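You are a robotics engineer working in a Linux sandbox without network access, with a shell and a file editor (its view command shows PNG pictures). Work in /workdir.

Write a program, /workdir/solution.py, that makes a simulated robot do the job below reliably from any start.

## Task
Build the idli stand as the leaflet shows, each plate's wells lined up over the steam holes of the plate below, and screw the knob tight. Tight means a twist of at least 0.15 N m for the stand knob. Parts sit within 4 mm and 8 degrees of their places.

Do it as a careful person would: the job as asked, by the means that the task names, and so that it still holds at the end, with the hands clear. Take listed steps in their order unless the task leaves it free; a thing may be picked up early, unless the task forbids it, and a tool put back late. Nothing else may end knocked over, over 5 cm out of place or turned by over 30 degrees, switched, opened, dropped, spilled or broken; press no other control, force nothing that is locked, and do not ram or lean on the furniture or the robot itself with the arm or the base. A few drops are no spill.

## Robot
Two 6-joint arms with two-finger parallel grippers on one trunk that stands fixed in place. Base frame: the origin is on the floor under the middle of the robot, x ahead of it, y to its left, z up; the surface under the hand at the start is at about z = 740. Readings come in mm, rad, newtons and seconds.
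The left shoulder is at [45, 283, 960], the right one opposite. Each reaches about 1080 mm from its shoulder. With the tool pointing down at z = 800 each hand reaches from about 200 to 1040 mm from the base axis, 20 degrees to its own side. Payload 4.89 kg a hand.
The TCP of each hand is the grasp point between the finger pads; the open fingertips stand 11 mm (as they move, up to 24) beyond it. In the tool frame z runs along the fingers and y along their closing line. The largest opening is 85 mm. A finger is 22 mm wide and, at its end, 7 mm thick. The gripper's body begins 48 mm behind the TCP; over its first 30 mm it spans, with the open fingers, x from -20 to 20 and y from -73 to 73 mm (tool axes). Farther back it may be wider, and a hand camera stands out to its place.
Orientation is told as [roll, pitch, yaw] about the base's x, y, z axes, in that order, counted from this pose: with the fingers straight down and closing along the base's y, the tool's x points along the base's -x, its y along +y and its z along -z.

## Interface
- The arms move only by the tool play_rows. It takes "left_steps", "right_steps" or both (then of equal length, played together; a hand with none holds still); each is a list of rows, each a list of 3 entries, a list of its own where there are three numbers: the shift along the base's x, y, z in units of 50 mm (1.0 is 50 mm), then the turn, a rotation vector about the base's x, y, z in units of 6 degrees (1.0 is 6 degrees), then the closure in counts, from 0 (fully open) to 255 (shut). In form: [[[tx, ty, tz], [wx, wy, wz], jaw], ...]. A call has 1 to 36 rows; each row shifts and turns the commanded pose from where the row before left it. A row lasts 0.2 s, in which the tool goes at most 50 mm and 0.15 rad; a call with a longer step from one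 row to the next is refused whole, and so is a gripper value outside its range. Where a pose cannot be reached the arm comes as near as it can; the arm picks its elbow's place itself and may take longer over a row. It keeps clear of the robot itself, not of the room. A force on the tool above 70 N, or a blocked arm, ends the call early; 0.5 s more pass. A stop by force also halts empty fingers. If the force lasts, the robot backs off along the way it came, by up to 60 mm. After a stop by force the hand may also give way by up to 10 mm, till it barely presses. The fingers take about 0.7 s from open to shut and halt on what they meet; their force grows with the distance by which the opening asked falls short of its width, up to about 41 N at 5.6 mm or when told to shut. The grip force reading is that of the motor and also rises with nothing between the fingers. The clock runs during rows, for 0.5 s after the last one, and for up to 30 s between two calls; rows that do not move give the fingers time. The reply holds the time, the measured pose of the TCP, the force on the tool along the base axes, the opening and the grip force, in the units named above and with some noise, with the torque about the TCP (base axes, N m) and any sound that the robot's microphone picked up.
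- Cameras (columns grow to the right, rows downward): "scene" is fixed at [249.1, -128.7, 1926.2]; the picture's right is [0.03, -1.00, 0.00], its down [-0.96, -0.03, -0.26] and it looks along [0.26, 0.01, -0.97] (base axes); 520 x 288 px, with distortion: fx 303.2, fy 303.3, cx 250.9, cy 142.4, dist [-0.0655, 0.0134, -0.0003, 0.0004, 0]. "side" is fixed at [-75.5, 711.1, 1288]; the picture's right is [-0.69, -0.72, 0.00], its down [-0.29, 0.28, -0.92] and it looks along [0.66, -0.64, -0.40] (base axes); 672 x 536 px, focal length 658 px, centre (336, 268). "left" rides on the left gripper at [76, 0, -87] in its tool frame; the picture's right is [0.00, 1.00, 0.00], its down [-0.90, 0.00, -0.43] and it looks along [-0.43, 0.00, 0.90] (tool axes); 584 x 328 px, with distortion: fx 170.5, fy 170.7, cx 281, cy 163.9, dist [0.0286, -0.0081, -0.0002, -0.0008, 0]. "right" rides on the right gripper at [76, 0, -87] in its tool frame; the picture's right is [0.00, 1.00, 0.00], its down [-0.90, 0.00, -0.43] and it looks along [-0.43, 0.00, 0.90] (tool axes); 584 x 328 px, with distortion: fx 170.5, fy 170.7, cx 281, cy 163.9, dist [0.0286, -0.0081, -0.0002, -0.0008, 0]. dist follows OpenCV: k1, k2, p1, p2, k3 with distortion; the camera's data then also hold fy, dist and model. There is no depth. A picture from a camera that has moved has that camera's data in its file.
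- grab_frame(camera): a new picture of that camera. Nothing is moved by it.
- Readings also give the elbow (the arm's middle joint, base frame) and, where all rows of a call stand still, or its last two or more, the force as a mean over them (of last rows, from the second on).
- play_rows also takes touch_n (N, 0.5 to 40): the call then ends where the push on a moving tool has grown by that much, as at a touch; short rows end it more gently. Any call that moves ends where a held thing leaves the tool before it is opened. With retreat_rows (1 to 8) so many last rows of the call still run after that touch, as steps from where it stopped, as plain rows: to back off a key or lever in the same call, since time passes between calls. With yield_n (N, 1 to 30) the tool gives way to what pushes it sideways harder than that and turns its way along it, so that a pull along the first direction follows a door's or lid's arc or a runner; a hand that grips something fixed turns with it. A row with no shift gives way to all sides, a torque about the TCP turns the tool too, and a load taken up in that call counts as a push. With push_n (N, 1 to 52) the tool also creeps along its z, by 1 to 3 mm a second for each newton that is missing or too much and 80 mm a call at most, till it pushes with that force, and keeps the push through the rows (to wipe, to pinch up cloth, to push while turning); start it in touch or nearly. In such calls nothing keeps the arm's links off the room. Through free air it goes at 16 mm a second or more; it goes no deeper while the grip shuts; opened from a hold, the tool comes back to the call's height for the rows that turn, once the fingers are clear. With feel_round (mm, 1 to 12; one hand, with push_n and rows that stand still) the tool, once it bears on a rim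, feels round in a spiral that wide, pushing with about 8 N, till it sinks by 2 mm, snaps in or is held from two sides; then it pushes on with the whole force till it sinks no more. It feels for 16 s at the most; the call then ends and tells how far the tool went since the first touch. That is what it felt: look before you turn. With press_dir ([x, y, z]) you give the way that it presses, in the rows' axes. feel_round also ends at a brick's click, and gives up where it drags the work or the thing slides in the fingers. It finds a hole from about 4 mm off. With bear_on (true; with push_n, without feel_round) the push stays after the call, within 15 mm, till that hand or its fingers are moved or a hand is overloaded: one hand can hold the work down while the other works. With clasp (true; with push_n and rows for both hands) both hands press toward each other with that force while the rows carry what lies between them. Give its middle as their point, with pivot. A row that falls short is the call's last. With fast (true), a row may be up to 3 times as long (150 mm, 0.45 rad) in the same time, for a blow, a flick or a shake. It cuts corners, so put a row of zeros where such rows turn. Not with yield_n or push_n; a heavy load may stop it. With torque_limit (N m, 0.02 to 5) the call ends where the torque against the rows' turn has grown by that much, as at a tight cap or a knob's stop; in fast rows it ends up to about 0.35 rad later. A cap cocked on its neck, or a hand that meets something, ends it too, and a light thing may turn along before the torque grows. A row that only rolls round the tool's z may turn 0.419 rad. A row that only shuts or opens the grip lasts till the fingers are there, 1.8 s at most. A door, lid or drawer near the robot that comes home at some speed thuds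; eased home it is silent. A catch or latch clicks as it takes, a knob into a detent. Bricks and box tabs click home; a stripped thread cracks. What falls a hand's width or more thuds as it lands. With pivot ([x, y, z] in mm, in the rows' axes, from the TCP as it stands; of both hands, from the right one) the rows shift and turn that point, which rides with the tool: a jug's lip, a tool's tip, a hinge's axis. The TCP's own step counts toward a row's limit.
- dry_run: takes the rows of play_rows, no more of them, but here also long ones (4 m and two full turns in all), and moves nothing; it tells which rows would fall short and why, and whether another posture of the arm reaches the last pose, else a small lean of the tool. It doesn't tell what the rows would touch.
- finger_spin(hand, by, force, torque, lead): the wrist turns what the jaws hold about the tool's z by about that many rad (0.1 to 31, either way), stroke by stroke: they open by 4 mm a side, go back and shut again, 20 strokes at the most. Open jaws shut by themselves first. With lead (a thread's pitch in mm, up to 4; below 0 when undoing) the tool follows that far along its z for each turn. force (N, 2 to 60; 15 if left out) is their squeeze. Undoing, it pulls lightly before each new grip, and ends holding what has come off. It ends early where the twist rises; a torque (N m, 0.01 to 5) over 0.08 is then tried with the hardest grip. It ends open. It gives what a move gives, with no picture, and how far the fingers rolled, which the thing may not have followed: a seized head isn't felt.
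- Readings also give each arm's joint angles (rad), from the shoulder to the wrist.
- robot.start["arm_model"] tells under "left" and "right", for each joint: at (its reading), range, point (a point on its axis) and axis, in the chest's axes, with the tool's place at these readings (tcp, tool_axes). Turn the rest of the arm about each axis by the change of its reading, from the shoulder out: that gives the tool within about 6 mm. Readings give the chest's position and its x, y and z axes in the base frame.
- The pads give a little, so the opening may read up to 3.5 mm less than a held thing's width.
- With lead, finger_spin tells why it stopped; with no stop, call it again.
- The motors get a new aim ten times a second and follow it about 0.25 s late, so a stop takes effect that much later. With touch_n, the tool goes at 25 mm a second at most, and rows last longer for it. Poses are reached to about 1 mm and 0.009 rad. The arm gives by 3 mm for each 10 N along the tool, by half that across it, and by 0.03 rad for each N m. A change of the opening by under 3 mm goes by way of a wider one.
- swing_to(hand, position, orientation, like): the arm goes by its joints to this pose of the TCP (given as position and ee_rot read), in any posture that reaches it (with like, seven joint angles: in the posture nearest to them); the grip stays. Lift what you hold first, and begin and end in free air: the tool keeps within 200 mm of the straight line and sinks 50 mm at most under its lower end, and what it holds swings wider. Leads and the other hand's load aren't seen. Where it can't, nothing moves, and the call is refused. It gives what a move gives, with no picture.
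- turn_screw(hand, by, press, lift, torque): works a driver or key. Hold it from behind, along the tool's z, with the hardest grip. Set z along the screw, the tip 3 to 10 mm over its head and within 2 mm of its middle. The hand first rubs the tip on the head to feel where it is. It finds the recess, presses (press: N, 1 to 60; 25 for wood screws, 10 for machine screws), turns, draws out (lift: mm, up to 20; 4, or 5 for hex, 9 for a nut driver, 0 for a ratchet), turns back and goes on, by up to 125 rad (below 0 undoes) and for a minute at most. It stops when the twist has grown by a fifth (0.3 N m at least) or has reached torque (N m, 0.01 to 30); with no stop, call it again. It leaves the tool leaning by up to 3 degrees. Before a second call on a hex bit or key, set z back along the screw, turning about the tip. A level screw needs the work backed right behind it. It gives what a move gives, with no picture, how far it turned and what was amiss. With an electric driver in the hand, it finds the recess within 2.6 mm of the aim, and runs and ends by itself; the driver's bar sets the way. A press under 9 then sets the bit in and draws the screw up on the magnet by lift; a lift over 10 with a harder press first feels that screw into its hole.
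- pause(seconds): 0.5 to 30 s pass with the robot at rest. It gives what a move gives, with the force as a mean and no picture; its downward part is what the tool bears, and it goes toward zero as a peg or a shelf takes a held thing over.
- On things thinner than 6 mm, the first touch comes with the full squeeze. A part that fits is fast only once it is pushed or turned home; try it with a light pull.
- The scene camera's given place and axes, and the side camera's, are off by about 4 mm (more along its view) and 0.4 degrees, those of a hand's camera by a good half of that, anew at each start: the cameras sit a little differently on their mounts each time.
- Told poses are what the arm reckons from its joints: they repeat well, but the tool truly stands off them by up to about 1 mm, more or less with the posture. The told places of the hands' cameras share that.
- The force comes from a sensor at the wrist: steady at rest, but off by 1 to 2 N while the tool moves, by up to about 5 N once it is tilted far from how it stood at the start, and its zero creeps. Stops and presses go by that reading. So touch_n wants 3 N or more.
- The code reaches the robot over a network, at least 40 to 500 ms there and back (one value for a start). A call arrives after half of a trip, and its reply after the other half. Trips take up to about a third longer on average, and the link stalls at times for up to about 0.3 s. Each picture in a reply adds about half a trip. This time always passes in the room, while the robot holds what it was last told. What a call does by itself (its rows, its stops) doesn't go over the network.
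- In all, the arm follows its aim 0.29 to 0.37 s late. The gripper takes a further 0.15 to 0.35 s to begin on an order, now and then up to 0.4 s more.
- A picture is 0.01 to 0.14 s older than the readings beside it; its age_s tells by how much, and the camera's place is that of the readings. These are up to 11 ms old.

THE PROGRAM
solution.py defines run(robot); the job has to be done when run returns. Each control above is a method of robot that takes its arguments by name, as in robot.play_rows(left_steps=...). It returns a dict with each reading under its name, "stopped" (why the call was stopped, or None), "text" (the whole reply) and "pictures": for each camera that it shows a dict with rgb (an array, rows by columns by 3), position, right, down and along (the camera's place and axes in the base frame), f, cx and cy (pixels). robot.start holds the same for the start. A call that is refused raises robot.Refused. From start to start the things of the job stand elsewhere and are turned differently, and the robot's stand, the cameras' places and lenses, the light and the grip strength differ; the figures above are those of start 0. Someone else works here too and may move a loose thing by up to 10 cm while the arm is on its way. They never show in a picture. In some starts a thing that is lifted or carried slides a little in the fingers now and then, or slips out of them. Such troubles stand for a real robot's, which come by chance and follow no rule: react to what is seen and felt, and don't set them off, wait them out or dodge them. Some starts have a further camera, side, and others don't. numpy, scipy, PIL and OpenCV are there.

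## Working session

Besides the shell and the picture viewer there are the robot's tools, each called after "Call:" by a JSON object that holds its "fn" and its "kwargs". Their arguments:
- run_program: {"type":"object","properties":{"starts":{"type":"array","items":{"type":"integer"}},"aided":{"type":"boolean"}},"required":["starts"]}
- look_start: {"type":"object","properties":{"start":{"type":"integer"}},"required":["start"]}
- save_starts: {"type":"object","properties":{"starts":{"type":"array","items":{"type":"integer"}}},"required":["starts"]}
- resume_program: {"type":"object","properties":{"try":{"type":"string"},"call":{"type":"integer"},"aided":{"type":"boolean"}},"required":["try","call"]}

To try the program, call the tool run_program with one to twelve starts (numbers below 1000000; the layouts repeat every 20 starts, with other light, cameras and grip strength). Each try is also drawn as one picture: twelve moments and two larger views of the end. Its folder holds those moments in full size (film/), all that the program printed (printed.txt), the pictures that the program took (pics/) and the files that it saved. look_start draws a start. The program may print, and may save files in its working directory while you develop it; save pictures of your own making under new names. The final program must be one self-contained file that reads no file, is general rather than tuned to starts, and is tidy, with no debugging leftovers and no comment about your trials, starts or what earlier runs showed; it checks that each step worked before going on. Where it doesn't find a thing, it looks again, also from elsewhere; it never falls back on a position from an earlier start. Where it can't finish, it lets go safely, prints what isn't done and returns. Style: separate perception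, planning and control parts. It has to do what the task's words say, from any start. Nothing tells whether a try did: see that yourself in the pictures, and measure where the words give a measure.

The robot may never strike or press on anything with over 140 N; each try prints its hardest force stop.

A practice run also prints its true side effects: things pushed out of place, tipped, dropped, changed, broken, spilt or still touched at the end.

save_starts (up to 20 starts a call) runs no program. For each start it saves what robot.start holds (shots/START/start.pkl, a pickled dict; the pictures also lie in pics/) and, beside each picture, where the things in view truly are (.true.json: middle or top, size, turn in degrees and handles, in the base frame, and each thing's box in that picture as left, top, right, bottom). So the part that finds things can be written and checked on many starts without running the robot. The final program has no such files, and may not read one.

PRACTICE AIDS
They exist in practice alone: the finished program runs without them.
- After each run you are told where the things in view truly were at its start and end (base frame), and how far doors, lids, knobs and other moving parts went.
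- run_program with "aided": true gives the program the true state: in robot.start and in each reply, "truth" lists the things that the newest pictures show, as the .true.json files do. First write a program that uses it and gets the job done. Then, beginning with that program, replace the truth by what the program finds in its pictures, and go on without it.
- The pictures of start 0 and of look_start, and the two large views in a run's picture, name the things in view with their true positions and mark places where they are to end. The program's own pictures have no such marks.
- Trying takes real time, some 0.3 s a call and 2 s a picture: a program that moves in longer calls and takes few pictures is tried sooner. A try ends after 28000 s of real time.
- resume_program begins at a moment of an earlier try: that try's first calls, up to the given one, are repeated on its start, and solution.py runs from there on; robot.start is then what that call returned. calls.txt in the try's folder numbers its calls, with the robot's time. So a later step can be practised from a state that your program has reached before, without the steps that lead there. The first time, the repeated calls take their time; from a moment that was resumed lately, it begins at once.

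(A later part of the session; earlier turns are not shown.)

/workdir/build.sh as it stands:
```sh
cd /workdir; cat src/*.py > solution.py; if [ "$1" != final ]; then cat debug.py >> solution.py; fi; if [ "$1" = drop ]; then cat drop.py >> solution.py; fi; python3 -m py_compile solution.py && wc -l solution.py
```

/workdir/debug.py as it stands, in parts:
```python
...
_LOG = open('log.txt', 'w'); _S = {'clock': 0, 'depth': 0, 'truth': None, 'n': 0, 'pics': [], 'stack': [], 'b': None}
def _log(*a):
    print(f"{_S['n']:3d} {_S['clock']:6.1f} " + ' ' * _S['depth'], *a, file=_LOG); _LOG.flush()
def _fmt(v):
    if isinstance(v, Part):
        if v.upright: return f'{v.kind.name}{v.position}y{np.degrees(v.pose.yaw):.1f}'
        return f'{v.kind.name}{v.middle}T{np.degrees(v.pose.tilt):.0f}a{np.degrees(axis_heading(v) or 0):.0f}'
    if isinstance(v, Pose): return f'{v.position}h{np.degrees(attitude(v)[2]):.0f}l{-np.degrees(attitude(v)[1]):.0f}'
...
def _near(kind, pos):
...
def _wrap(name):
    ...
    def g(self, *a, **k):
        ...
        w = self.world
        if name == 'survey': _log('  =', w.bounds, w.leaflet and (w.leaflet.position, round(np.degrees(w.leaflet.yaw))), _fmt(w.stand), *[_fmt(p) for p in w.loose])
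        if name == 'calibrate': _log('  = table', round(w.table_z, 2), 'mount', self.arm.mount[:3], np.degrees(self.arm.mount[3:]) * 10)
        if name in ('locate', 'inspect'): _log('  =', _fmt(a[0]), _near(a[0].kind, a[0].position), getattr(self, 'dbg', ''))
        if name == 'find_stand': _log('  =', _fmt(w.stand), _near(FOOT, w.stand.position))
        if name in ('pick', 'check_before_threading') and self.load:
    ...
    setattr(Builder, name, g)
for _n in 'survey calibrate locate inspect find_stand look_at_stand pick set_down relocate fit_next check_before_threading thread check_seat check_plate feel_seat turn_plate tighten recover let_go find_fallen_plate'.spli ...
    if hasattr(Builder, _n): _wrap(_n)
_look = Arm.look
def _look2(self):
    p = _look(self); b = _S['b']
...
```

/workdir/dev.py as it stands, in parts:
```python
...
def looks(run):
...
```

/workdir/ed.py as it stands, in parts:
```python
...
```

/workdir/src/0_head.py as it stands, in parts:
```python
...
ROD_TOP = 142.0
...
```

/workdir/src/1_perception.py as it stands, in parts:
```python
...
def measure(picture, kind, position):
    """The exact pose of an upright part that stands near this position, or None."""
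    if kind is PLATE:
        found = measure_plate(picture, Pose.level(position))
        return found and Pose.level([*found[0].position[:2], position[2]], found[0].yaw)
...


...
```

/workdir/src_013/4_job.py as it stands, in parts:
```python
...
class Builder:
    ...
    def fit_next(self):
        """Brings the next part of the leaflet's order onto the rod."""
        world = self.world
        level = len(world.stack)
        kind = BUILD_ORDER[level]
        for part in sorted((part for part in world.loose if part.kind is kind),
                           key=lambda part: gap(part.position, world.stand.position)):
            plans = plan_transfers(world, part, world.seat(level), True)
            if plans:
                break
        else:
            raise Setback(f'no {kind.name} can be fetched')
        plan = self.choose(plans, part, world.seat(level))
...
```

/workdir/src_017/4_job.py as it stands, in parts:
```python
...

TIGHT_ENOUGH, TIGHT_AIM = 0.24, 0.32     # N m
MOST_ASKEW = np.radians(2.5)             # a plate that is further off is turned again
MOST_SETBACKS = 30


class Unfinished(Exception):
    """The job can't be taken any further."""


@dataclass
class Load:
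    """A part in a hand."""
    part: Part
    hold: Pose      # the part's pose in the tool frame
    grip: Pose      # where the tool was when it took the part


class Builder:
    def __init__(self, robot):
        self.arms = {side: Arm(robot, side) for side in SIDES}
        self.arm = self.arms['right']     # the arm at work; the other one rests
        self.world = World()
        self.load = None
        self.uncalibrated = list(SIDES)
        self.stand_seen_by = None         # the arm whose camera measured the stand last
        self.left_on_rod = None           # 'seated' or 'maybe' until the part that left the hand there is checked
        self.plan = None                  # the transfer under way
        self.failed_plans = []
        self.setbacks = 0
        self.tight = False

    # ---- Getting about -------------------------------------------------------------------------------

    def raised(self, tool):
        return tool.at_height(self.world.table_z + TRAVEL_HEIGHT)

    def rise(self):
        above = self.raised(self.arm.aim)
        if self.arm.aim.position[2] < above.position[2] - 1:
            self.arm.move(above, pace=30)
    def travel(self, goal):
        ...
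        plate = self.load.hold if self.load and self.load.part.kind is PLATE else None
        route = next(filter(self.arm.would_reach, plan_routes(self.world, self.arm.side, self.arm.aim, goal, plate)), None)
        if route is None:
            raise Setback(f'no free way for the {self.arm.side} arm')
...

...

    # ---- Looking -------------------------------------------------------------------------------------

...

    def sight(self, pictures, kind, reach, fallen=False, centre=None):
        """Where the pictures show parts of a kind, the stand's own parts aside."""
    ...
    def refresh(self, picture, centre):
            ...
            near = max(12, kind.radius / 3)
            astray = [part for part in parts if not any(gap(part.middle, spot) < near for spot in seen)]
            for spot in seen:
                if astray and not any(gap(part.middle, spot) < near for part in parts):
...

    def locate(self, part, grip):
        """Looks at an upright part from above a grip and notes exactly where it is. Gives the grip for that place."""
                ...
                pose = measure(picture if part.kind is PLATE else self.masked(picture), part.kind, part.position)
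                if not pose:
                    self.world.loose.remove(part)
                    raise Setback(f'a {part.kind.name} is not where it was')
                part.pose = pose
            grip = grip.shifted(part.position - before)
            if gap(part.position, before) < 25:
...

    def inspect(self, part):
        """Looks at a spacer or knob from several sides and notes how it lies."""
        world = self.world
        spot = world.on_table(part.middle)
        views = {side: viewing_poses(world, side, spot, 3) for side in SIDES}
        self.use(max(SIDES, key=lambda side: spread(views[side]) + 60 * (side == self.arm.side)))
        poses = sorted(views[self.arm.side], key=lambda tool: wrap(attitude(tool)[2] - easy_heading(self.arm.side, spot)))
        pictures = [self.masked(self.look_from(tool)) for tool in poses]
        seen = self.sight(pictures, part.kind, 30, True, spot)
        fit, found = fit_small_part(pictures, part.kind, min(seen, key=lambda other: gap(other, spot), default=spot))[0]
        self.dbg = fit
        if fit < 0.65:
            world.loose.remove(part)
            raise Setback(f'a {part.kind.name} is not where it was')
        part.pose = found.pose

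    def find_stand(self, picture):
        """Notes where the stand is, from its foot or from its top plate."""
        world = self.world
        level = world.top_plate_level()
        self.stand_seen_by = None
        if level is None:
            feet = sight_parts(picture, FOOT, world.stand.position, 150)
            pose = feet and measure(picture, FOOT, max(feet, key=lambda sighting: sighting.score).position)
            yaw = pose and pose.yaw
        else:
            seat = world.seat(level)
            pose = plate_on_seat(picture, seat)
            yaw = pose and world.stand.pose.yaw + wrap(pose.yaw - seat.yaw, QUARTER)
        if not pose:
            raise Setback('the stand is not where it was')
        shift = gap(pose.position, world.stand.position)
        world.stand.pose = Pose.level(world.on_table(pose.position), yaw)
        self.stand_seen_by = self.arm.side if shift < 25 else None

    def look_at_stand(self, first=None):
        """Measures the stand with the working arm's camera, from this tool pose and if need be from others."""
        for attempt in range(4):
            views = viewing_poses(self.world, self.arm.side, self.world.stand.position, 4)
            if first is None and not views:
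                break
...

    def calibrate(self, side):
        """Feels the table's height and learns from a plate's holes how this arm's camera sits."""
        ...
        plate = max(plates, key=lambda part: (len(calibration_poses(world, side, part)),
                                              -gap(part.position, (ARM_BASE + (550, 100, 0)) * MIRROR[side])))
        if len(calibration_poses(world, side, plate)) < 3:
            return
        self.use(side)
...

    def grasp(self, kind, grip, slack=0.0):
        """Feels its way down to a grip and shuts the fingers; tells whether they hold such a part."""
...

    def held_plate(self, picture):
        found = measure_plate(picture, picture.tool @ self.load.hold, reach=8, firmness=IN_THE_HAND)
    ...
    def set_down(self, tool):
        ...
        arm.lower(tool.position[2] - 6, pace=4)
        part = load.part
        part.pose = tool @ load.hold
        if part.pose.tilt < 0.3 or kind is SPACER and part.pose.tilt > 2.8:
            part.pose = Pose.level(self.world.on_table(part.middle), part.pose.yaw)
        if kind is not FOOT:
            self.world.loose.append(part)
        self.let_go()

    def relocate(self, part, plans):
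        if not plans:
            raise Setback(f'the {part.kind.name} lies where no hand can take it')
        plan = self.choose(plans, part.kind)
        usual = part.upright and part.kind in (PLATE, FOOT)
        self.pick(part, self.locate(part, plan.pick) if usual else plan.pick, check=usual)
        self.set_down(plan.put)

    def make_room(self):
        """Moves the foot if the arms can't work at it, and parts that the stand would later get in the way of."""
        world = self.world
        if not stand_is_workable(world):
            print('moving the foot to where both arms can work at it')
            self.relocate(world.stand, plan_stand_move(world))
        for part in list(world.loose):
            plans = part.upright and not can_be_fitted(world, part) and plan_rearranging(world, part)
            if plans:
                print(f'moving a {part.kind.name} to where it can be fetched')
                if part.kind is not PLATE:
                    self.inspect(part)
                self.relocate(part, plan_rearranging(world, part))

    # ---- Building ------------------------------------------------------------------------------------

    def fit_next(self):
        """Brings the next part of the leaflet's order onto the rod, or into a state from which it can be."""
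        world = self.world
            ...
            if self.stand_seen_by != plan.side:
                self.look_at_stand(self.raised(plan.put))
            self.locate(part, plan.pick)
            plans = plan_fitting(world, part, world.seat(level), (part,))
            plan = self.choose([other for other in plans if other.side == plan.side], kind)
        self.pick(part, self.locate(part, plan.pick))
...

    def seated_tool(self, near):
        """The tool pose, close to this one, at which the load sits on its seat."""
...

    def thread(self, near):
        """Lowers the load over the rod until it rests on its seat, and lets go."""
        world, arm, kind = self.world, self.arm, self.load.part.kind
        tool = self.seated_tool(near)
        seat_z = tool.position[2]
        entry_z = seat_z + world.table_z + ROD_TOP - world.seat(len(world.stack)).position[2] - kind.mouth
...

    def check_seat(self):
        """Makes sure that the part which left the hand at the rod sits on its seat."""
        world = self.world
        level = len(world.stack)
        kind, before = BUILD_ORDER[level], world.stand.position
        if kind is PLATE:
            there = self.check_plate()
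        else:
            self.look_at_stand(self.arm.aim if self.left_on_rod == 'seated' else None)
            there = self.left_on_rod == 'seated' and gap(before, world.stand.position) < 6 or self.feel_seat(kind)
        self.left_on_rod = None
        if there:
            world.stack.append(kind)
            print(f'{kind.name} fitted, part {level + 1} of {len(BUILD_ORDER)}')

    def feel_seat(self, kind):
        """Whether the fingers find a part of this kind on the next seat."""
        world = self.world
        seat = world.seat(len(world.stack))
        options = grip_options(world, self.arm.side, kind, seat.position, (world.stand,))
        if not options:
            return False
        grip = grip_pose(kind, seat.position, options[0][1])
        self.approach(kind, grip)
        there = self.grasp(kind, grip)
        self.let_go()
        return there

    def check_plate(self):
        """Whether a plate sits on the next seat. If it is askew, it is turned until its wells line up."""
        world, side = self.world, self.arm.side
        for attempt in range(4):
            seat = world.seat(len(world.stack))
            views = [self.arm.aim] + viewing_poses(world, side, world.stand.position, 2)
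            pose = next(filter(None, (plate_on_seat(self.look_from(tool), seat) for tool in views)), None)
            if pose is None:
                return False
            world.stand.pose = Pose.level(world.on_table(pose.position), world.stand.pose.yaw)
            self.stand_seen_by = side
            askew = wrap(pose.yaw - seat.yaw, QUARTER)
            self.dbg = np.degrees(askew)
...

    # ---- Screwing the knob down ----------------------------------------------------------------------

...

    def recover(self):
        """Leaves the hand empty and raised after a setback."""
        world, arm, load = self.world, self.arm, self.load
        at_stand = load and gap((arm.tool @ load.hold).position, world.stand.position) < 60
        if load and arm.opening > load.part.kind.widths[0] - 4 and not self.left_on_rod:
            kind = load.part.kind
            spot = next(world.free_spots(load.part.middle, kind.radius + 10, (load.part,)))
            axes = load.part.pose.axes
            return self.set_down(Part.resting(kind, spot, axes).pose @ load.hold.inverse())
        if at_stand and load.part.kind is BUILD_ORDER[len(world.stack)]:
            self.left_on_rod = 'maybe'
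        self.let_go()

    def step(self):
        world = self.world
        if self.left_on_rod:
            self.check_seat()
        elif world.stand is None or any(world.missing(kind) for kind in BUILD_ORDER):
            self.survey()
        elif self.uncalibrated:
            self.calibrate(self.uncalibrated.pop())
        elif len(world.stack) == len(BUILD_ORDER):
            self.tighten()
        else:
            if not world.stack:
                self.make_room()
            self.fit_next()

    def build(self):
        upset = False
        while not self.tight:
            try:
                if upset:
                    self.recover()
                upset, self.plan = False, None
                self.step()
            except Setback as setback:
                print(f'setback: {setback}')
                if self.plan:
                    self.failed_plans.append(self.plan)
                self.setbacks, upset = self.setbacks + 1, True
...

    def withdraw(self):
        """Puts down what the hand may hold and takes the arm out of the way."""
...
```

```bash
cd /workdir && python3 - <<'EOF'
from ed import *
between(J,"TIGHT_ENOUGH, TIGHT_AIM","    # ---- Getting about",'''TIGHT_ENOUGH, TIGHT_AIM = 0.24, 0.32     # N m
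MOST_ASKEW = np.radians(2.5)             # a plate that comes onto the rod further off than this is turned again
SURELY_THERE, MAYBE_THERE = 0.40, 0.28   # how well the pictures bear out a small part on a plate or the foot
MOST_STEPS, MOST_SETBACKS, MOST_VAIN_SEARCHES = 200, 30, 2


class Unfinished(Exception):
    """The job can't be taken any further."""


@dataclass
class Load:
    """A part in a hand."""
    part: Part
    hold: Pose      # the part's pose in the tool frame
    havens: list    # tool poses at which it can be set down after a setback


class Builder:
    def __init__(self, robot):
        self.arms = {side: Arm(robot, side) for side in SIDES}
        self.arm = self.arms['right']     # the arm at work; the other one rests
        self.world = World()
        self.load = None
        self.plan = None                  # the transfer under way
        self.uncalibrated = list(SIDES)
        self.surveyed = False             # whether the table has been looked over for what is lacking ...
        self.searched = False             # ... and the wells and the foot too
        self.tidy = False                 # whether nothing has to be moved before the next part is fitted
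        self.stand_seen_by = None         # the arm whose camera measured the stand last
        self.askew = 0.0                  # how far the top plate is turned from its place, where that is too far
        self.left_on_rod = None           # 'seated' or 'maybe' until the part that left the hand there is checked
        self.lost_at = np.zeros(3)        # where a part was last before it went missing
        self.misses = []                  # where parts were thought to be, and weren't
        self.failed_plans = []
        self.setbacks = self.vain_searches = 0
        self.tight = False

''')
sub(J,"""        route = next(filter(self.arm.would_reach, plan_routes(self.world, self.arm.side, self.arm.aim, goal, plate)), None)
""","""        routes = plan_routes(self.world, self.arm.side, self.arm.aim, goal, plate)
        route = next(filter(self.arm.would_reach, routes), None)
""")
between(J,"    # ---- Looking ---","    def sight(self, pictures",'''    def look_round(self, spot, count):
        """Pictures of a spot from several sides, taken by the arm that gets round it best."""
        views = {side: viewing_poses(self.world, side, self.world.on_table(spot), count) for side in SIDES}
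        self.use(max(SIDES, key=lambda side: spread(views[side]) + 60 * (side == self.arm.side)))
        easy = easy_heading(self.arm.side, spot)
        return [self.look_from(tool)
                for tool in sorted(views[self.arm.side], key=lambda tool: wrap(attitude(tool)[2] - easy))]

    # ---- Finding the parts ---------------------------------------------------------------------------

    def survey(self):
        """Finds the table, the leaflet and the parts that lie about."""
        world, pictures, known = self.world, [], list(self.world.loose)
        for again in (False, True):
            for side in sorted(SIDES, key=lambda side: side != self.arm.side):
                self.use(side)
                pictures += [self.look_from(tool) for tool in survey_poses(side, world.table_z, again)]
            if self.uncalibrated:
                world.bounds, world.leaflet = map_room(pictures, world.table_z)
            if not world.stack:
                feet = self.sight(pictures, FOOT, 600)
                world.stand = Part(FOOT, Pose.level(feet[0])) if feet else None
            world.loose = [part for part in world.loose if part.perched]
            self.take_note(PLATE, self.sight(pictures, PLATE, 600), known)
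            if world.stand and not self.uncalibrated:
                for spot in (self.lost_at, *(support.position for support in world.supports())):
                    if world.missing(PLATE):
                        self.note_plates(spot)
            self.note_small_parts(pictures, 600, known=known)
            if not world.lacking() or any(part.perched for part in world.loose):
                break
        self.surveyed, self.tidy = True, False

    def take_note(self, kind, spots, known):
        """Adds the parts at these spots to the loose ones, as far as they are lacking and not yet noted."""
        world = self.world
        for spot in spots:
            noted = any(gap(spot, part.middle) < max(20, 0.6 * kind.radius)
                        for part in world.loose if (part.kind is PLATE) == (kind is PLATE))
            if world.missing(kind) and not noted and self.misses_at(spot) < 2:
                unmoved = (part for part in known if part.kind is kind and gap(spot, part.middle) < 12)
                world.loose.append(next(unmoved, Part(kind, Pose.level(spot), checked=not self.setbacks)))

    def misses_at(self, spot):
        return sum(gap(spot, miss) < 15 for miss in self.misses)

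    def note_small_parts(self, pictures, reach, centre=None, known=()):
        """Takes note of the lacking spacers and knob that the pictures show on the table."""
        pictures = [self.masked(picture) for picture in pictures]
        for fallen in (False, True):
            for kind in (KNOB, SPACER):
                if self.world.missing(kind):
                    self.take_note(kind, self.sight(pictures, kind, reach, fallen, centre), known)

    def note_plates(self, spot):
        """Looks round a spot and takes note of the lacking plates there, however they lie."""
        world = self.world
        pictures = [picture.without(world.leaflet_bodies()) for picture in self.look_round(spot, 4)]
        for pose in find_plates(pictures, world.on_table(spot)):
            others = [world.stand, *(part for part in world.loose if part.kind is PLATE)]
            if world.missing(PLATE) and all(gap(pose.position, other.position) > 40 for other in others):
                flat = pose.tilt < 0.03 and abs(pose.position[2] - world.table_z) < 3
                world.loose.append(Part(PLATE, Pose.level(world.on_table(pose.position), pose.yaw)) if flat else
                                   Part(PLATE, pose, perched=True))

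    def search_supports(self):
        """Looks for a lacking spacer or knob on the stand and the loose plates, and close beside them."""
        world, found = self.world, []
        for support in sorted(world.supports(), key=lambda part: gap(part.position, self.lost_at)):
            pictures = self.look_round(support.position, 4)
            self.note_small_parts(pictures, support.kind.radius + 70, support.position)
            pose = next(filter(None, (measure(picture, support.kind, support.position) for picture in pictures)), None)
            rod = world.stand.pose.place(drum(5, support.position[2] - world.table_z, ROD_TOP + 2))
            for kind in world.lacking() if pose else ():
                found += find_perched([picture.without([rod]) for picture in pictures], Part(support.kind, pose), kind)
            score, part = max(((score - 0.04 * self.misses_at(part.middle), part) for score, part in found
                               if world.missing(part.kind)), key=lambda entry: entry[0], default=(0, None))
            if not world.lacking() or score > SURELY_THERE:
                break
        if score > MAYBE_THERE:
            world.loose.append(part)
        self.searched, self.tidy = score <= MAYBE_THERE, False

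    def search(self):
        """Goes on looking for what the survey has left lacking."""
        if FOOT in self.world.lacking() or PLATE in self.world.lacking():
            self.not_found(self.world.lacking()[0])
        self.search_supports()

    def not_found(self, kind):
        """Has everything looked over afresh, unless that has been in vain before."""
        self.vain_searches, self.misses = self.vain_searches + 1, []
        raise (Setback if self.vain_searches < MOST_VAIN_SEARCHES else Unfinished)(f'a {kind.name} is not to be found')

    def masked(self, picture):
        """A picture with the plates, the stand and the leaflet ruled out."""
        return picture.without(self.world.large_bodies())

''')
sub(J,"""            astray = [part for part in parts if not any(gap(part.middle, spot) < near for spot in seen)]
""","""            astray = [part for part in parts if part.upright and all(gap(part.middle, spot) > near for spot in seen)]
""")
sub(J,"""    def locate(self, part, grip):""","""    # ---- Looking closely -----------------------------------------------------------------------------

    def lose(self, part):
        self.world.loose.remove(part)
        self.lost_at = part.middle
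        self.misses.append(part.middle)
        raise Setback(f'a {part.kind.name} is not where it was')

    def locate(self, part, grip):""")
sub(J,"""                if not pose:
                    self.world.loose.remove(part)
                    raise Setback(f'a {part.kind.name} is not where it was')
                part.pose = pose
""","""                if not pose:
                    self.lose(part)
                part.pose = pose
""")
between(J,"    def inspect(self, part):","    def calibrate(self, side):",'''    def inspect(self, part):
        """Looks at a part from several sides and notes how it lies."""
        world = self.world
        spot = world.on_table(part.middle)
        self.tidy = False
        if part.kind is PLATE:
            world.loose.remove(part)
            self.lost_at, self.surveyed = spot, False
            return self.note_plates(spot)
        if part.perched:
            self.lose(part)
        pictures = [self.masked(picture) for picture in self.look_round(spot, 3)]
        seen = self.sight(pictures, part.kind, 30, True, spot)
        fit, found = fit_small_part(pictures, part.kind, min(seen, key=lambda other: gap(other, spot), default=spot))[0]
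        if fit < 0.65:
            self.lose(part)
        part.pose, part.checked = found.pose, True

    def find_stand(self, picture):
        """Notes where the stand is, from its foot or from its top plate."""
        world = self.world
        level = world.top_plate_level()
        self.stand_seen_by = None
        if level is None:
            feet = sight_parts(picture, FOOT, world.stand.position, 150)
            pose = feet and measure(picture, FOOT, max(feet, key=lambda sighting: sighting.score).position)
        else:
            pose = plate_on_seat(picture, world.seat(level))
        if not pose:
            raise Setback('the stand is not where it was')
        self.note_stand(pose, 2 * MOST_ASKEW)

    def note_stand(self, pose, leeway):
        """Takes the stand's pose from that of its foot or top plate. A plate turns more easily than the whole."""
        world = self.world
        level, stand = world.top_plate_level(), world.stand
        moved = gap(pose.position, stand.position) > 25
        turned = wrap(pose.yaw - (stand.pose if level is None else world.seat(level)).yaw, QUARTER)
        self.askew = turned if level is not None and not moved and abs(turned) > leeway else 0.0
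        stand.pose = Pose.level(world.on_table(pose.position), stand.pose.yaw + turned - self.askew)
        self.stand_seen_by = None if moved else self.arm.side

    def look_at_stand(self, first=None):
        """Measures the stand, from this tool pose and if need be from others; by the working arm if it can."""
        world = self.world
        if first is None and len(viewing_poses(world, self.arm.side, world.stand.position, 4)) < 4:
            self.use(screwing_side(world) or self.arm.side)
        for attempt in range(4):
            views = viewing_poses(world, self.arm.side, world.stand.position, 4)
            if first is None and not views:
                break
            with suppress(Setback):
                self.find_stand(self.look_from(first or views[attempt % len(views)]))
                if self.stand_seen_by == self.arm.side:
                    return
            first = None
        raise Setback('the stand cannot be made out')

''')
between(J,"    def grasp(self, kind, grip, slack=0.0):","    def held_plate(self, picture):",'''    def grasp(self, kind, grip, slack=0.0, in_a_well=False):
        """Feels its way down to a grip and shuts the fingers; tells whether they hold such a part."""
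        arm = self.arm
        for spare in (9, 4.5, None) if in_a_well else (None,):     # narrower fingers get deeper into a well
            if not arm.lower(grip.position[2], touch=4, pace=5):
                break
            if arm.height > grip.position[2] + (15 if in_a_well else 3):
                raise Setback(f'the fingers met something over the {kind.name}')
            arm.move(arm.aim.shifted(0.8 * UP))
            if spare:
                arm.set_jaw(jaw_for(2 * kind.radius + spare))
        arm.set_jaw(JAW_SHUT)
        return arm.holds(kind, slack)

    def pick(self, part, grip, check=True):
        """Takes hold of a part that has just been looked at."""
        arm, kind = self.arm, part.kind
        self.approach(kind, grip)
        if check and not stands_at(arm.look(), part):
            raise Setback(f'the {kind.name} is no longer under the hand')
        if not self.grasp(kind, grip, 0 if check else 6 if part.perched else 4, part.perched and kind is not PLATE):
            raise Setback(f'the fingers closed to {arm.opening} mm, which is no {kind.name}')
        hold = arm.tool.inverse() @ part.pose
        self.load = Load(part, hold.shifted([0, -arm.tool.inverse().place(part.middle)[1], 0]), [arm.tool])
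        if part in self.world.loose:
            self.world.loose.remove(part)
        if kind is PLATE:
            self.load.hold = self.held_plate(arm.look()) or self.load.hold

''')
between(J,"        part = load.part\n        part.pose = tool @ load.hold","    # ---- Building ---",'''        part = load.part
        part.pose, part.perched, part.checked = tool @ load.hold, False, False
        if kind is FOOT:
            part.pose = Pose.level(self.world.on_table(part.position), part.pose.yaw)
        else:
            self.world.loose.append(part)
        self.let_go()

    def relocate(self, part, plans):
        """Moves a thing on the table by the best of some transfers."""
        world, kind = self.world, part.kind
        plan = self.choose(plans, kind)
        standing = part.upright and kind in (PLATE, FOOT)
        grip = self.locate(part, plan.pick) if standing else plan.pick
        part.checked, self.stand_seen_by = False, None
        self.pick(part, grip, check=standing and not (kind is FOOT and world.stack))
        self.load.havens.append(plan.put)
        if kind is PLATE:
            self.arm.move(self.arm.aim.shifted(way_out(world, part)), pace=10)
        self.set_down(plan.put)
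        self.surveyed = self.searched = False

    def make_room(self):
        """Moves one thing that has fallen, is in the way or can't be fetched from where it is."""
        for part, plans in clearing_moves(self.world):
            if plans and part.upright and part.kind in (SPACER, KNOB):
                self.inspect(part)
                plans = plan_rearranging(self.world, part)
            if plans:
                print(f"{'moving' if part.upright else 'picking up'} a {part.kind.name} before going on")
                return self.relocate(part, plans)
        self.tidy = True

''')
between(J,'''        """Brings the next part of the leaflet's order onto the rod, or''',"        if kind is PLATE:\n            if self.stand_seen_by != plan.side:",'''        """Brings the next part of the leaflet's order onto the rod."""
        world = self.world
        level = len(world.stack)
        kind, seat = BUILD_ORDER[level], world.seat(level)
        parts = [part for part in world.loose if part.kind is kind]
        if not parts:
            self.not_found(kind)
        part = min(parts, key=lambda part: (not (part.upright and plan_fitting(world, part, seat, (part,))),
                                            gap(part.middle, seat.position)))
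        plan = self.choose(plan_fitting(world, part, seat, (part,)) if part.upright else [], kind)
''')
sub(J,"""                self.look_at_stand(self.raised(plan.put))
""","""                self.look_at_stand(self.raised(plan.put))
                if self.askew:
                    return
""")
between(J,"    def seated_tool(self, near):","    def thread(self, near):",'''    def seated_tool(self, near, level):
        """The tool pose, close to this one, at which the load sits on a level's seat."""
        seat, hold = self.world.seat(level), self.load.hold
        yaw = (near @ hold).yaw
        if self.load.part.kind is PLATE:
            yaw += wrap(seat.yaw - yaw, QUARTER)
        return Pose.level(seat.position, yaw) @ hold.inverse()

''')
sub(J,"        tool = self.seated_tool(near)\n","        tool = self.seated_tool(near, len(world.stack))\n")
between(J,"    def check_seat(self):","    # ---- Screwing the knob",'''    def check_seat(self):
        """Makes sure that the part which left the hand at the rod sits on its seat."""
        world = self.world
        level = len(world.stack)
        kind, seat = BUILD_ORDER[level], world.seat(level)
        if kind is PLATE:
            views = [self.arm.aim] + viewing_poses(world, self.arm.side, world.stand.position, 2)
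            there = next(filter(None, (plate_on_seat(self.look_from(tool), seat) for tool in views)), None)
        else:
            self.look_at_stand(self.arm.aim if self.left_on_rod == 'seated' else None)
            unmoved = gap(seat.position, world.stand.position) < 6
            there = self.left_on_rod == 'seated' and unmoved or self.feel_seat(kind)
        self.left_on_rod = None
        if there:
            world.stack.append(kind)
            print(f'{kind.name} fitted, part {level + 1} of {len(BUILD_ORDER)}')
        if there and kind is PLATE:
            self.note_stand(there, MOST_ASKEW)
        if not there or kind is PLATE:
            self.lost_at, self.surveyed, self.searched = seat.position, False, False

    def feel_seat(self, kind):
        """Whether the fingers find a part of this kind on the next seat."""
        world = self.world
        seat, there = world.seat(len(world.stack)), False
        for _, heading in grip_options(world, self.arm.side, kind, seat.position, (world.stand,))[:1]:
            grip = grip_pose(kind, seat.position, heading)
            self.approach(kind, grip)
            with suppress(Setback):
                there = self.grasp(kind, grip)
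            self.let_go()
        return there

    def turn_plate(self):
        """Lifts the top plate just off its seat, turns it till its wells line up and sets it down again."""
        world = self.world
        level = world.top_plate_level()
        plate = Part(PLATE, world.seat(level).nudged([0, 0, 0, 0, 0, self.askew]))
        plans = plan_turning(world, plate, -self.askew)
        plan = self.choose([plan for plan in plans if plan.side == self.arm.side] or plans, PLATE)
        if self.stand_seen_by != plan.side:
            return self.look_at_stand(self.raised(plan.pick))
        print(f'turning the top plate, which is {abs(np.degrees(self.askew)):.0f} degrees off')
        arm, self.stand_seen_by = self.arm, None
        self.pick(plate, plan.pick, check=False)
        tool, self.load = self.seated_tool(plan.put, level), None
        axis = arm.aim.inverse() @ Pose.level(plate.position)
        angle = wrap(attitude(tool)[2] - attitude(arm.aim)[2])
        arm.move(*[Pose.level(plate.position + 4 * UP, step) @ axis.inverse() for step in np.linspace(0, angle, 7)])
        arm.lower(tool.position[2] - 6, pace=2.5)
        self.let_go()

''')
between(J,"    def recover(self):","    def withdraw(self):",'''    def recover(self):
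        """Leaves the hand empty and raised after a setback."""
        world, arm, load = self.world, self.arm, self.load
        if load and not self.left_on_rod:
            kind = load.part.kind
            if arm.opening > max(2, kind.widths[0] - 6):
                load.havens.reverse()
                return self.set_down(load.havens[0])
            self.lost_at = (arm.tool @ load.hold).position
            if gap(self.lost_at, world.stand.position) < 60 and kind in BUILD_ORDER[len(world.stack):][:1]:
                self.left_on_rod = 'maybe'
        self.let_go()

    def step(self):
        """Does what is most pressing."""
        world = self.world
        unchecked = [part for part in world.loose if not part.checked]
        if self.left_on_rod:
            self.check_seat()
        elif world.lacking() and not self.surveyed:
            self.survey()
        elif world.stand is None or all(part.kind is not PLATE for part in world.loose) and self.uncalibrated:
            self.search()
        elif self.uncalibrated:
            self.calibrate(self.uncalibrated.pop())
        elif unchecked:
            self.inspect(max(unchecked, key=lambda part: part.kind.radius))
        elif not self.tidy:
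            self.make_room()
        elif self.stand_seen_by is None and self.setbacks:
            self.look_at_stand()
        elif world.lacking() and not self.searched:
            self.search()
        elif self.askew:
            self.turn_plate()
        elif len(world.stack) < len(BUILD_ORDER):
            self.fit_next()
        else:
            self.tighten()

    def build(self):
        upset = False
        for _ in range(MOST_STEPS):
            try:
                if upset:
                    self.recover()
                upset, self.plan = False, None
                self.step()
            except Setback as setback:
                print(f'setback: {setback}')
                self.failed_plans += [self.plan] if self.plan else []
                self.setbacks, upset = self.setbacks + 1, True
                self.surveyed, self.searched, self.tidy, self.stand_seen_by = False, False, False, None
            if self.tight:
                return
            if self.setbacks > MOST_SETBACKS:
                break
        raise Unfinished('too many setbacks')

''')
EOF
sh build.sh final && python3 undef.py
```

```text
2038 solution.py
unused ['run']
unused defs []
attr? self FINER 549
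attr? self FINER 549
attr? self FINER 551
long []
```

```bash
cd /workdir && python3 - <<'EOF'
from ed import *
sub(J,"""                world.stand = Part(FOOT, Pose.level(feet[0])) if feet else None
""","""                world.stand = Part(FOOT, Pose.level(feet[0])) if feet else world.stand
""")
between(J,"    def search(self):","    def not_found(self, kind):","")
sub(J,"""        self.world.loose.remove(part)
        self.lost_at = part.middle
""","""        self.world.loose = [other for other in self.world.loose if other is not part]
        self.lost_at = part.middle
""")
between(J,"        if part.kind is PLATE:\n            world.loose.remove(part)","        pictures = [self.masked(picture) for picture in self.look_round(spot, 3)]","""        if part.kind is PLATE:
            world.loose.remove(part)
            lacking = world.missing(PLATE)
            self.note_plates(spot)
            if world.missing(PLATE) < lacking:
                return
        if part.kind is PLATE or part.perched:
            self.lose(part)
""")
sub(J,"""                                              -gap(part.position, (ARM_BASE + (550, 100, 0)) * MIRROR[side])))
        if len(calibration_poses(world, side, plate)) < 3:
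""","""                                              -gap(part.position, (ARM_BASE + (550, 100, 0)) * MIRROR[side])),
                    default=None)
        if plate is None or len(calibration_poses(world, side, plate)) < 3:
""")
sub(J,"""        elif world.stand is None or all(part.kind is not PLATE for part in world.loose) and self.uncalibrated:
            self.search()
""","""        elif world.stand is None:
            self.not_found(FOOT)
""")
sub(J,"""        elif world.lacking() and not self.searched:
            self.search()
        elif self.askew:
""","""        elif world.missing(PLATE):
            self.not_found(PLATE)
        elif world.lacking() and not self.searched:
            self.search_supports()
        elif self.askew and KNOB not in world.stack:
""")
sub(J,"""            if arm.opening > max(2, kind.widths[0] - 6):
""","""            arm.set_jaw(arm.jaw)
            if arm.holds(kind, slack=6):
""")
# debug
s=open('debug.py').read()
s=s.replace("for _n in 'survey calibrate locate inspect find_stand look_at_stand pick set_down relocate fit_next check_before_threading thread check_seat check_plate feel_seat turn_plate tighten recover let_go find_fallen_plate'.split():",
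 "for _n in 'survey calibrate locate inspect find_stand look_at_stand pick set_down relocate fit_next check_before_threading thread check_seat feel_seat turn_plate tighten recover let_go note_plates search_supports make_room'.split():")
s=s.replace("if name == 'survey':","if name in ('survey', 'note_plates', 'search_supports'):")
s=s.replace("if name == 'find_stand': _log('  =', _fmt(w.stand), _near(FOOT, w.stand.position))","if name in ('find_stand', 'check_seat'): _log('  =', _fmt(w.stand), _near(FOOT, w.stand.position), 'askew', round(np.degrees(self.askew), 1))")
s=s.replace("        return f'{v.kind.name}{v.middle}T{np.degrees(v.pose.tilt):.0f}a{np.degrees(axis_heading(v) or 0):.0f}'","        return f'{v.kind.name}{v.middle}T{np.degrees(v.pose.tilt):.0f}a{np.degrees(axis_heading(v) or 0):.0f}' + 'P' * v.perched")
s=s.replace("y{np.degrees(v.pose.yaw):.1f}'\n","y{np.degrees(v.pose.yaw):.1f}' + '?' * (not v.checked)\n",1)
s=s.replace("_look = Arm.look\n",'''_fsp, _fpe, _fpl = fit_small_part, find_perched, find_plates
def fit_small_part(*a):
    r = _fsp(*a); _log('fit', [f'{f:.2f}' for f, _ in r]); return r
def find_perched(pictures, support, kind):
    r = _fpe(pictures, support, kind); s, p = max(r, key=lambda e: e[0])
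    _log('perched on', _fmt(support), f'{s:.2f}', _fmt(p), _near(kind, p.middle)); return r
def find_plates(*a):
    r = _fpl(*a)
    for q in r: _log('plate', _fmt(Part(PLATE, q, True)), _near(PLATE, Part(PLATE, q).middle))
    return r
_look = Arm.look
''',1)
s=s.replace("def _log(*a):\n    print(f\"{_S['n']:3d} {_S['clock']:6.1f} \"","_T0 = time.time()\ndef _log(*a):\n    print(f\"{_S['n']:3d} {_S['clock']:6.1f} {time.time() - _T0:4.0f} \"")
open('debug.py','w').write(s)
EOF
cat > t20.py <<'EOF'
from dev import *
# merged perception on recorded pictures
for s,k,kind in ((46,0,PLATE),(46,8,PLATE),(52,0,PLATE),(43,0,FOOT),(44,0,FOOT),(49,0,FOOT),(44,4,PLATE),(48,0,FOOT),(42,0,FOOT),(40,0,PLATE),(43,8,PLATE),(46,4,PLATE)):
    L=[p for p in looks(f'017_start{s}') if 'odd' in p.d['tag']][k:k+4]
    T=list({tuple(t['centre']):t for p in L for t in p.d['truth']}.values())
    st=np.array(L[0].d['stand'][0]); mid=np.mean([p.tool.position for p in L],0)
    t=time.time()
    w=World(leaflet=L[0].d['leaflet'] and Pose.level(*L[0].d['leaflet']))
    plates=find_plates([p.without(w.leaflet_bodies()) for p in L],np.array([*mid[:2],740])); t1=time.time()-t
    out=''
    for q in plates:
        m=q.place(14*UP); tt=min([t for t in T if 'plate' in t['name']],key=lambda t:np.linalg.norm(t['centre']-m))
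        out+=f" | e{(m-tt['centre']).round(0)} t{np.degrees(q.tilt):.1f}/{tt['tilt']}"
    if kind is FOOT: pose=next(filter(None,(measure(p,FOOT,st) for p in L)))
    else:
        q=min(plates,key=lambda q:gap(q.position,mid)); pose=next(filter(None,(measure(p,PLATE,q.position) for p in L)))
    if gap(pose.position,st)<15: st=np.array([*pose.position[:2],740])
    rod=st+drum(5,pose.position[2]-740,ROD_TOP+2)
    t=time.time(); r=find_perched([p.without([rod]) for p in L],Part(kind,pose),SPACER); a,p=max(r,key=lambda e:e[0]); t2=time.time()-t
    k2=max(e[0] for e in find_perched([p.without([rod]) for p in L],Part(kind,pose),KNOB))
    tt=min([t for t in T if 'spacer' in t['name']],key=lambda t:np.linalg.norm(t['centre']-p.middle))
    print(s,k,kind.name,f'{a:.2f} knob {k2:.2f}',(p.middle-tt['centre']).round(0),f'{t2:.1f}s',out,f'{t1:.1f}s')
EOF
python3 t20.py; cat t13.py | head -40
```

```text
46 0 plate 0.48 knob 0.27 [ 1. -2. -0.] 2.0s  | e[ 1. -1. -1.] t0.5/0 0.8s
46 8 plate 0.41 knob 0.29 [-0. -2. -0.] 1.7s  | e[ 0. -1. -0.] t0.6/0 0.5s
52 0 plate 0.49 knob 0.27 [-1.  1. -0.] 1.9s  | e[-1.  1. -0.] t0.0/1 0.6s
43 0 foot 0.48 knob 0.30 [-0.  2. -1.] 1.8s  0.3s
44 0 foot 0.49 knob 0.28 [ 1. -1. -2.] 1.8s  0.3s
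49 0 foot 0.45 knob 0.32 [-0. -2. -3.] 1.7s  0.2s
44 4 plate 0.41 knob 0.33 [ 1. -4.  6.] 1.5s  | e[ 1. -1. -1.] t7.2/7 0.6s
48 0 foot 0.38 knob 0.33 [0. 8. 1.] 1.7s  | e[ 0.  0. -1.] t0.4/0 0.3s
42 0 foot 0.38 knob 0.32 [-5. 10.  1.] 1.6s  0.2s
40 0 plate 0.25 knob 0.25 [ 57. -40.  10.] 1.6s  | e[-0.  0. -0.] t2.2/2 0.4s
43 8 plate 0.32 knob 0.36 [ -7. -19.  11.] 1.6s  | e[ 0.  1. -0.] t3.0/3 0.8s
46 4 plate 0.33 knob 0.32 [31. 94.  7.] 1.9s  | e[-1.  0. -1.] t0.6/0 0.8s
from t4 import *
rng=np.random.default_rng(1)
def desc(p): return f'{p.kind.name[:2]}{p.middle[:2].round()}T{np.degrees(p.pose.tilt):.0f}'
for i in range(24):
    s=i%20; w=world(s)
    kind=(SPACER,KNOB,KNOB)[i%3]; tilt=(QUARTER,QUARTER,np.pi)[i%3]
    level=6 if kind is KNOB else 2
    for k in BUILD_ORDER[:level+1]:
        w.loose.remove(next(p for p in w.loose if p.kind is k))
    w.stack=list(BUILD_ORDER[:level])
    while True:
        spot=np.array([rng.uniform(330,900),rng.uniform(-500,400),740])
        if w.is_free(spot,25): break
    p=Part.resting(kind,spot,turn(rng.uniform(0,6.28)*UP)@turn([0,tilt,0])); w.loose.append(p)
    out=f'{s} stand{w.stand.position[:2].round()} '+desc(p); t=time.time()
    out+=f' views {[len(viewing_poses(w,sd,spot,3)) for sd in SIDES]}'
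    for step in range(5):
        if p.upright and plan_fitting(w,p,w.seat(level),(p,)): out+=' OK'; break
        plans=plan_rearranging(w,p)
        if not plans: out+=' NONE'; break
        a=plans[0]; p.pose=a.put@(a.pick.inverse()@p.pose)
        if p.pose.tilt<0.3 or kind is SPACER and p.pose.tilt>2.8: p.pose=Pose.level(w.on_table(p.middle))
        out+=f' |{a.side[0]}{a.cost:.1f} l{-np.degrees(attitude(a.pick)[1]):.0f}>{-np.degrees(attitude(a.put)[1]):.0f} r{np.degrees(attitude(a.put)[0]):.0f} '+desc(p)
    print(out,f'{time.time()-t:.1f}s',flush=True)
```

```bash
cd /workdir && sed -n 1,30p t4.py && cat > t21.py <<'EOF'
from t4 import *
rng=np.random.default_rng(int(sys.argv[1]))
def desc(p): return f'{p.kind.name[:2]}{p.middle[:2].round()}T{np.degrees(p.pose.tilt):.0f}'
def lying(): return turn(rng.uniform(0,6.28)*UP)@turn([0,QUARTER,0])
def at(kind,mid,axes,perched): return Part(kind,Pose(mid-kind.height/2*axes[:,2],axes),perched)
cases=sys.argv[2].split(',')
for case in cases:
  line=''
  for s in range(20):
    w=world(s)
    if not stand_is_workable(w):
        a=plan_stand_move(w)[0]; w.stand.pose=w.stand.pose.shifted(a.put.position-a.pick.position)
    level={'lean19':3,'lean30':5,'rod':1,'onfoot':1,'tuck':3,'well2':2,'well4':4,'well6':6,'loose':2,'foot':0,'ring':0,'near90':2,'near105':4,'near125':6,'rim':2}[case]
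    kind=BUILD_ORDER[level]
    for k in BUILD_ORDER[:level+1]: w.loose.remove(next(p for p in w.loose if p.kind is k))
    w.stack=list(BUILD_ORDER[:level]); st=w.stand.position
    for _ in range(50):
        a=rng.uniform(0,6.28); u=unit(a)
        if kind is PLATE:
            d,tilt,z={'lean19':(108,19,32),'lean30':(125,35,60),'rod':(62,52,75),'onfoot':(100,5,18),'tuck':(174,0,14)}[case]
            p=at(PLATE,st+d*u+z*UP,turn(np.radians(tilt)*unit(a+QUARTER))@turn(rng.uniform(0,6)*UP),tilt>0)
        elif case.startswith('well'): p=at(kind,w.supports()[0].pose.place(WELLS[rng.integers(4)]+(kind.radius+2)*UP),lying(),True)
        elif case=='loose': p=at(kind,w.supports()[1].pose.place(WELLS[rng.integers(4)]+(kind.radius+2)*UP),lying(),True)
        elif case=='foot': p=at(kind,st+rng.uniform(28,70)*u+11*UP,lying(),True)
        elif case=='rim': p=Part.resting(kind,w.supports()[1].position+99*u,lying())
        else: p=Part.resting(kind,st+{'ring':88,'near90':90,'near105':105,'near125':125}[case]*u,lying())
        if case in('loose','rim') or w.is_free(p.middle,kind.radius,(w.stand,)): break
    w.loose.append(p); t=time.time(); out=''
    for step in range(8):
        q,plans=next(((q,pl) for q,pl in clearing_moves(w) if pl),(None,None))
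        if q is None: break
        b=plans[0]; old=q.pose
        if q.kind is PLATE: out+=f'w{np.linalg.norm(way_out(w,q)[:2]):.0f}'
        q.pose=b.put@(b.pick.inverse()@q.pose); q.perched=False
        if q.pose.tilt<0.3 or q.kind is SPACER and q.pose.tilt>2.8: q.pose=Pose.level(w.on_table(q.middle),q.pose.yaw)
        if q.kind is PLATE:
            w2=w.supposing(loose=[x for x in w.loose if x is not q]); z=w.table_z+TRAVEL_HEIGHT
            if not next(plan_routes(w2,b.side,b.pick.at_height(z),b.put.at_height(z),b.pick.inverse()@old),None): out+='NOROUTE'
        out+=(q.kind.name[0].upper() if q is p else q.kind.name[0])
    line+=f' {s}:{out}'+('' if can_be_fitted(w,p) else '!FAIL')+(f'({time.time()-t:.0f}s)' if time.time()-t>8 else '')
  print(case,line,flush=True)
EOF
(timeout 560 python3 t21.py 1 lean19,lean30,rod,onfoot,tuck,well2,well4 > o1.txt 2>&1 &) ; timeout 560 python3 t21.py 1 well6,loose,foot,ring,near90,near105,near125,rim > o2.txt 2>&1; cat o1.txt o2.txt
```

```text
from dev import *
K={'four-well plate':PLATE,'spacer':SPACER,'stand knob':KNOB}
def world(s):
    T=truth(s); w=World()
    for t in T:
        p=Pose.level([*t['centre'][:2],740],np.radians(t['yaw']))
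        if t['name'] in K: w.loose.append(Part(K[t['name']],p))
        elif 'foot' in t['name']: w.stand=Part(FOOT,p)
        else: w.leaflet=Pose.level(p.position-96*unit(np.radians(t['yaw']+90)),np.radians(t['yaw']+90))
    if w.leaflet is None:
        x=max(p.position[0] for p in w.loose if p.position[1]<-130 and p.kind is not PLATE)+45
        x=max(x,max(p.position[0]+125 for p in w.loose if p.position[1]<-50 and p.kind is PLATE))
        w.leaflet=Pose.level([x,-380,740])
    return w
if __name__=='__main__':
  for s in range(20):
    t=time.time(); w=world(s); out=''
    if not stand_is_workable(w):
        plans=plan_stand_move(w); d=plans[0].put.position-plans[0].pick.position; out+=f'MOVE FOOT {d} {plans[0].side} '; w.stand.pose=w.stand.pose.shifted(d)
    for p in list(w.loose):
        if not can_be_fitted(w,p):
            plans=plan_rearranging(w,p); new=plans and plans[0].put@(plans[0].pick.inverse()@p.pose); out+=f'STAGE {p.kind.name} {p.position[:2]}->{new and new.position[:2]} '
            if new: p.pose=new
    t1=time.time()-t
    for lv,k in enumerate(BUILD_ORDER):
        p=min((p for p in w.loose if p.kind is k),key=lambda p:gap(p.position,w.stand.position))
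        pl=plan_fitting(w,p,w.seat(lv),(p,))
        if not pl: out+=' NONE'; break
        a=pl[0]; w.loose.remove(p)
        h=a.pick.inverse()@p.pose
lean19  0:w0P 1:w0P 2:w0P 3:w0P 4:w0P 5:w0P 6:w0Pk 7:w0P 8:w0P 9:w0P 10:w0P 11:w0P 12:w0P 13:w0P 14:w0P 15:w0P 16:w0P 17:w0P 18:w0P 19:w0P
lean30  0:w0P 1:w0P 2:w0P 3:w0P 4:w0P 5:w0P 6:w0Pk 7:w0P 8:w0P 9:w0P 10:w0P 11:w0P 12:w0P 13:w0P 14:w0P 15:w0P 16:w0P 17:w0P 18:w0P 19:w0P
rod  0:w0P 1:w0P 2:w0P 3:w0P 4:w0P 5:w0P 6:w0Pk(9s) 7:w0P 8:w0P 9:w0P 10:w0P 11:w0P 12:w0P 13:w0P 14:w0P 15:w0P 16:w0P 17:w0P(9s) 18:w0P 19:w0P
onfoot  0:w0P 1:w0P 2:w0P 3:w0P 4:w0P 5:w0P 6:w0Pk(9s) 7:w0P(8s) 8:w0P(9s) 9:w0P 10:w0P 11:w0P 12:w0P 13:w0P(8s) 14:w0P 15:w0P 16:w0P 17:w0P(9s) 18:w0P(9s) 19:w0P(9s)
tuck  0:w16P 1:w16P 2:w16P 3:w16P 4:w16P 5:f!FAIL 6:kw16P 7:w15P 8:w16P 9:w16P 10:w16P 11:w0pw16P 12:w16P 13:w15P 14:w16P 15:w15P 16:w16P 17:w16P 18:w16P 19:w16P
well6  0:KK 1:KK 2:KK 3:KK 4:KK 5:KK 6:KK 7:KK 8:KK 9:KK 10:KK 11:KK 12:KK 13:KK 14:KK 15:KK 16:KK 17:KK 18:KK 19:KK
loose  0:SS 1:SS 2:SS 3:SS 4:SS 5:SS 6:SSk 7:SS 8:SS 9:SS 10:SS 11:SS 12:SS 13:SS 14:SS 15:SS 16:SS 17:SS 18:SS 19:SS
foot  0:SS 1:SS 2:SS 3:SS 4:SS 5:SS 6:SSk(10s) 7:SS 8:SS 9:SS 10:SS 11:SS 12:SS 13:SS 14:SS 15:SS 16:SS 17:SS 18:SS 19:SS
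ring  0:SS 1:SS 2:SS 3:SS 4:SS 5:SS 6:SSk(10s) 7:SS 8:SS 9:SS 10:SS 11:SS 12:SS 13:SS 14:SS 15:SS 16:SS 17:SS 18:SS 19:SS
near90  0:fSS 1:fSS 2:fSS 3:fSS 4:fS 5:f!FAIL 6:kfSS 7:fS 8:fS 9:fS 10:fSS 11:fS 12:fS 13:fSS 14:fS 15:fS 16:fS 17:fS 18:fSS 19:fSS
```

```bash
cd /workdir && cat > drop.py <<'EOF'


# ---------------- practice-only drop test ----------------
_D = {'rng': None, 'levels': None, 'seen': [], 'dropped': None}
_travel = Builder.travel
def _travel2(self, goal):
    if _D['rng'] is None:
        _D['rng'] = rng = np.random.default_rng(int(abs(self.arm.robot.start['left_position'][0] * 10 + self.arm.robot.start['right_position'][1] * 1000)) + 1)
        _D['levels'] = sorted(rng.choice(7, 3, replace=False, p=np.array([1, 1.2, 1, 1.3, 0.8, 1, 1]) / 7.3)); _D['last'] = _D['levels'][-1]
    level = len(self.world.stack)
    if self.load and _S['stack'] == ['fit_next'] and level in _D['levels']:
        _D['levels'].remove(level)
        arm, w = self.arm, self.world; self.rise()
        plate = self.load.hold if self.load.part.kind is PLATE else None
        route = next(plan_routes(w, arm.side, arm.aim, goal, plate))
        if plate is not None: route = route + blend(arm.side, goal, self.raised(self.plan.put), 25)
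        where = [(p @ self.load.hold).position for p in route]
        ok = [i for i, q in enumerate(where) if 20 < gap(q, w.stand.position) < (150 if plate is not None else 125) or any(gap(q, o.position) < (130 if plate is not None else 80) for o in w.loose if o.kind is PLATE)] or [len(route) - 2]
        route = route + route[-1:] * 4
        k = max(0, int(_D['rng'].choice(ok)) - 1)
        rows = arm.rows(route)[:k + 4]
        for r in rows[k:]: r[2] = 90
        for i in (0, 36) if len(rows) > 36 else (0,): arm.read(arm.robot.play_rows(**{f'{arm.side}_steps': rows[i:i + 36]}))
        arm.aim = arm.tool
        arm.set_jaw(JAW_SHUT); _D['dropped'] = self.load.part.kind
        _log('FORCED DROP', self.load.part.kind.name, 'level', level, route[k].position, 'to stand', int(gap(route[k].position, w.stand.position)))
        raise Slip('FORCED')
    return _travel(self, goal)
Builder.travel = _travel2
_look3 = Arm.look
def _look4(self):
    p = _look3(self); _D['seen'] += _S['truth'] or []; return p
Arm.look = _look4
_survey = Builder.survey
def _survey2(self):
    _D['seen'] = []
    try: _survey(self)
    finally:
        if _D['dropped']:
            T = list({tuple(t['centre']): t for t in _D['seen']}.values()); foot = [t for t in T if 'foot' in t['name']]
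            odd = [t for t in foot if t['tilt'] > 1]
            for t in T:
                c = np.array(t['centre'], float)
                if 'foot' in t['name'] or 'leaflet' in t['name'] or foot and gap(c, foot[0]['centre']) < 4: continue
                near = min([gap(c, o['centre']) for o in T if o is not t and ('plate' in o['name'] or 'foot' in o['name']) and gap(c, o['centre']) > 2] + [999])
                if 'plate' in t['name'] and (t['tilt'] > 1 or c[2] != 754 or near < 190) or 'plate' not in t['name'] and (c[2] > 756 or near < 125): odd.append(t); t['near'] = int(near)
            _log('OUTCOME', _D['dropped'].name, [(t['name'][-6:], t['centre'], t['tilt'], t.get('near')) for t in odd] or 'plain', 'stand', foot and foot[0]['centre'], len(T))
            _D['dropped'] = None
Builder.survey = _survey2
_fit_next = Builder.fit_next
def _fit2(self):
    if len(self.world.stack) > _D.get('last', 9): self.tight = True
    else: _fit_next(self)
Builder.fit_next = _fit2
def _tighten(self): self.tight = True
Builder.tighten = _tighten
MOST_SETBACKS = 11
_print = print
def print(*a):
    _log('PRINT', *a)
    if str(a[0]).startswith(('not done', 'real', 'Trace')) or 'Error' in str(a[0]): _print(*a)
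EOF
sh build.sh drop && python3 undef.py
```

```text
2194 solution.py
unused []
unused defs []
attr? self FINER 549
attr? self FINER 549
attr? self FINER 551
long [2051, 2074, 2076, 2093, 2094, 2095, 2096, 2099, 2100, 2104, 2119, 2120, 2121, 2122, 2141, 2142, 2151, 2156, 2159, 2178, 2179, 2180]
```

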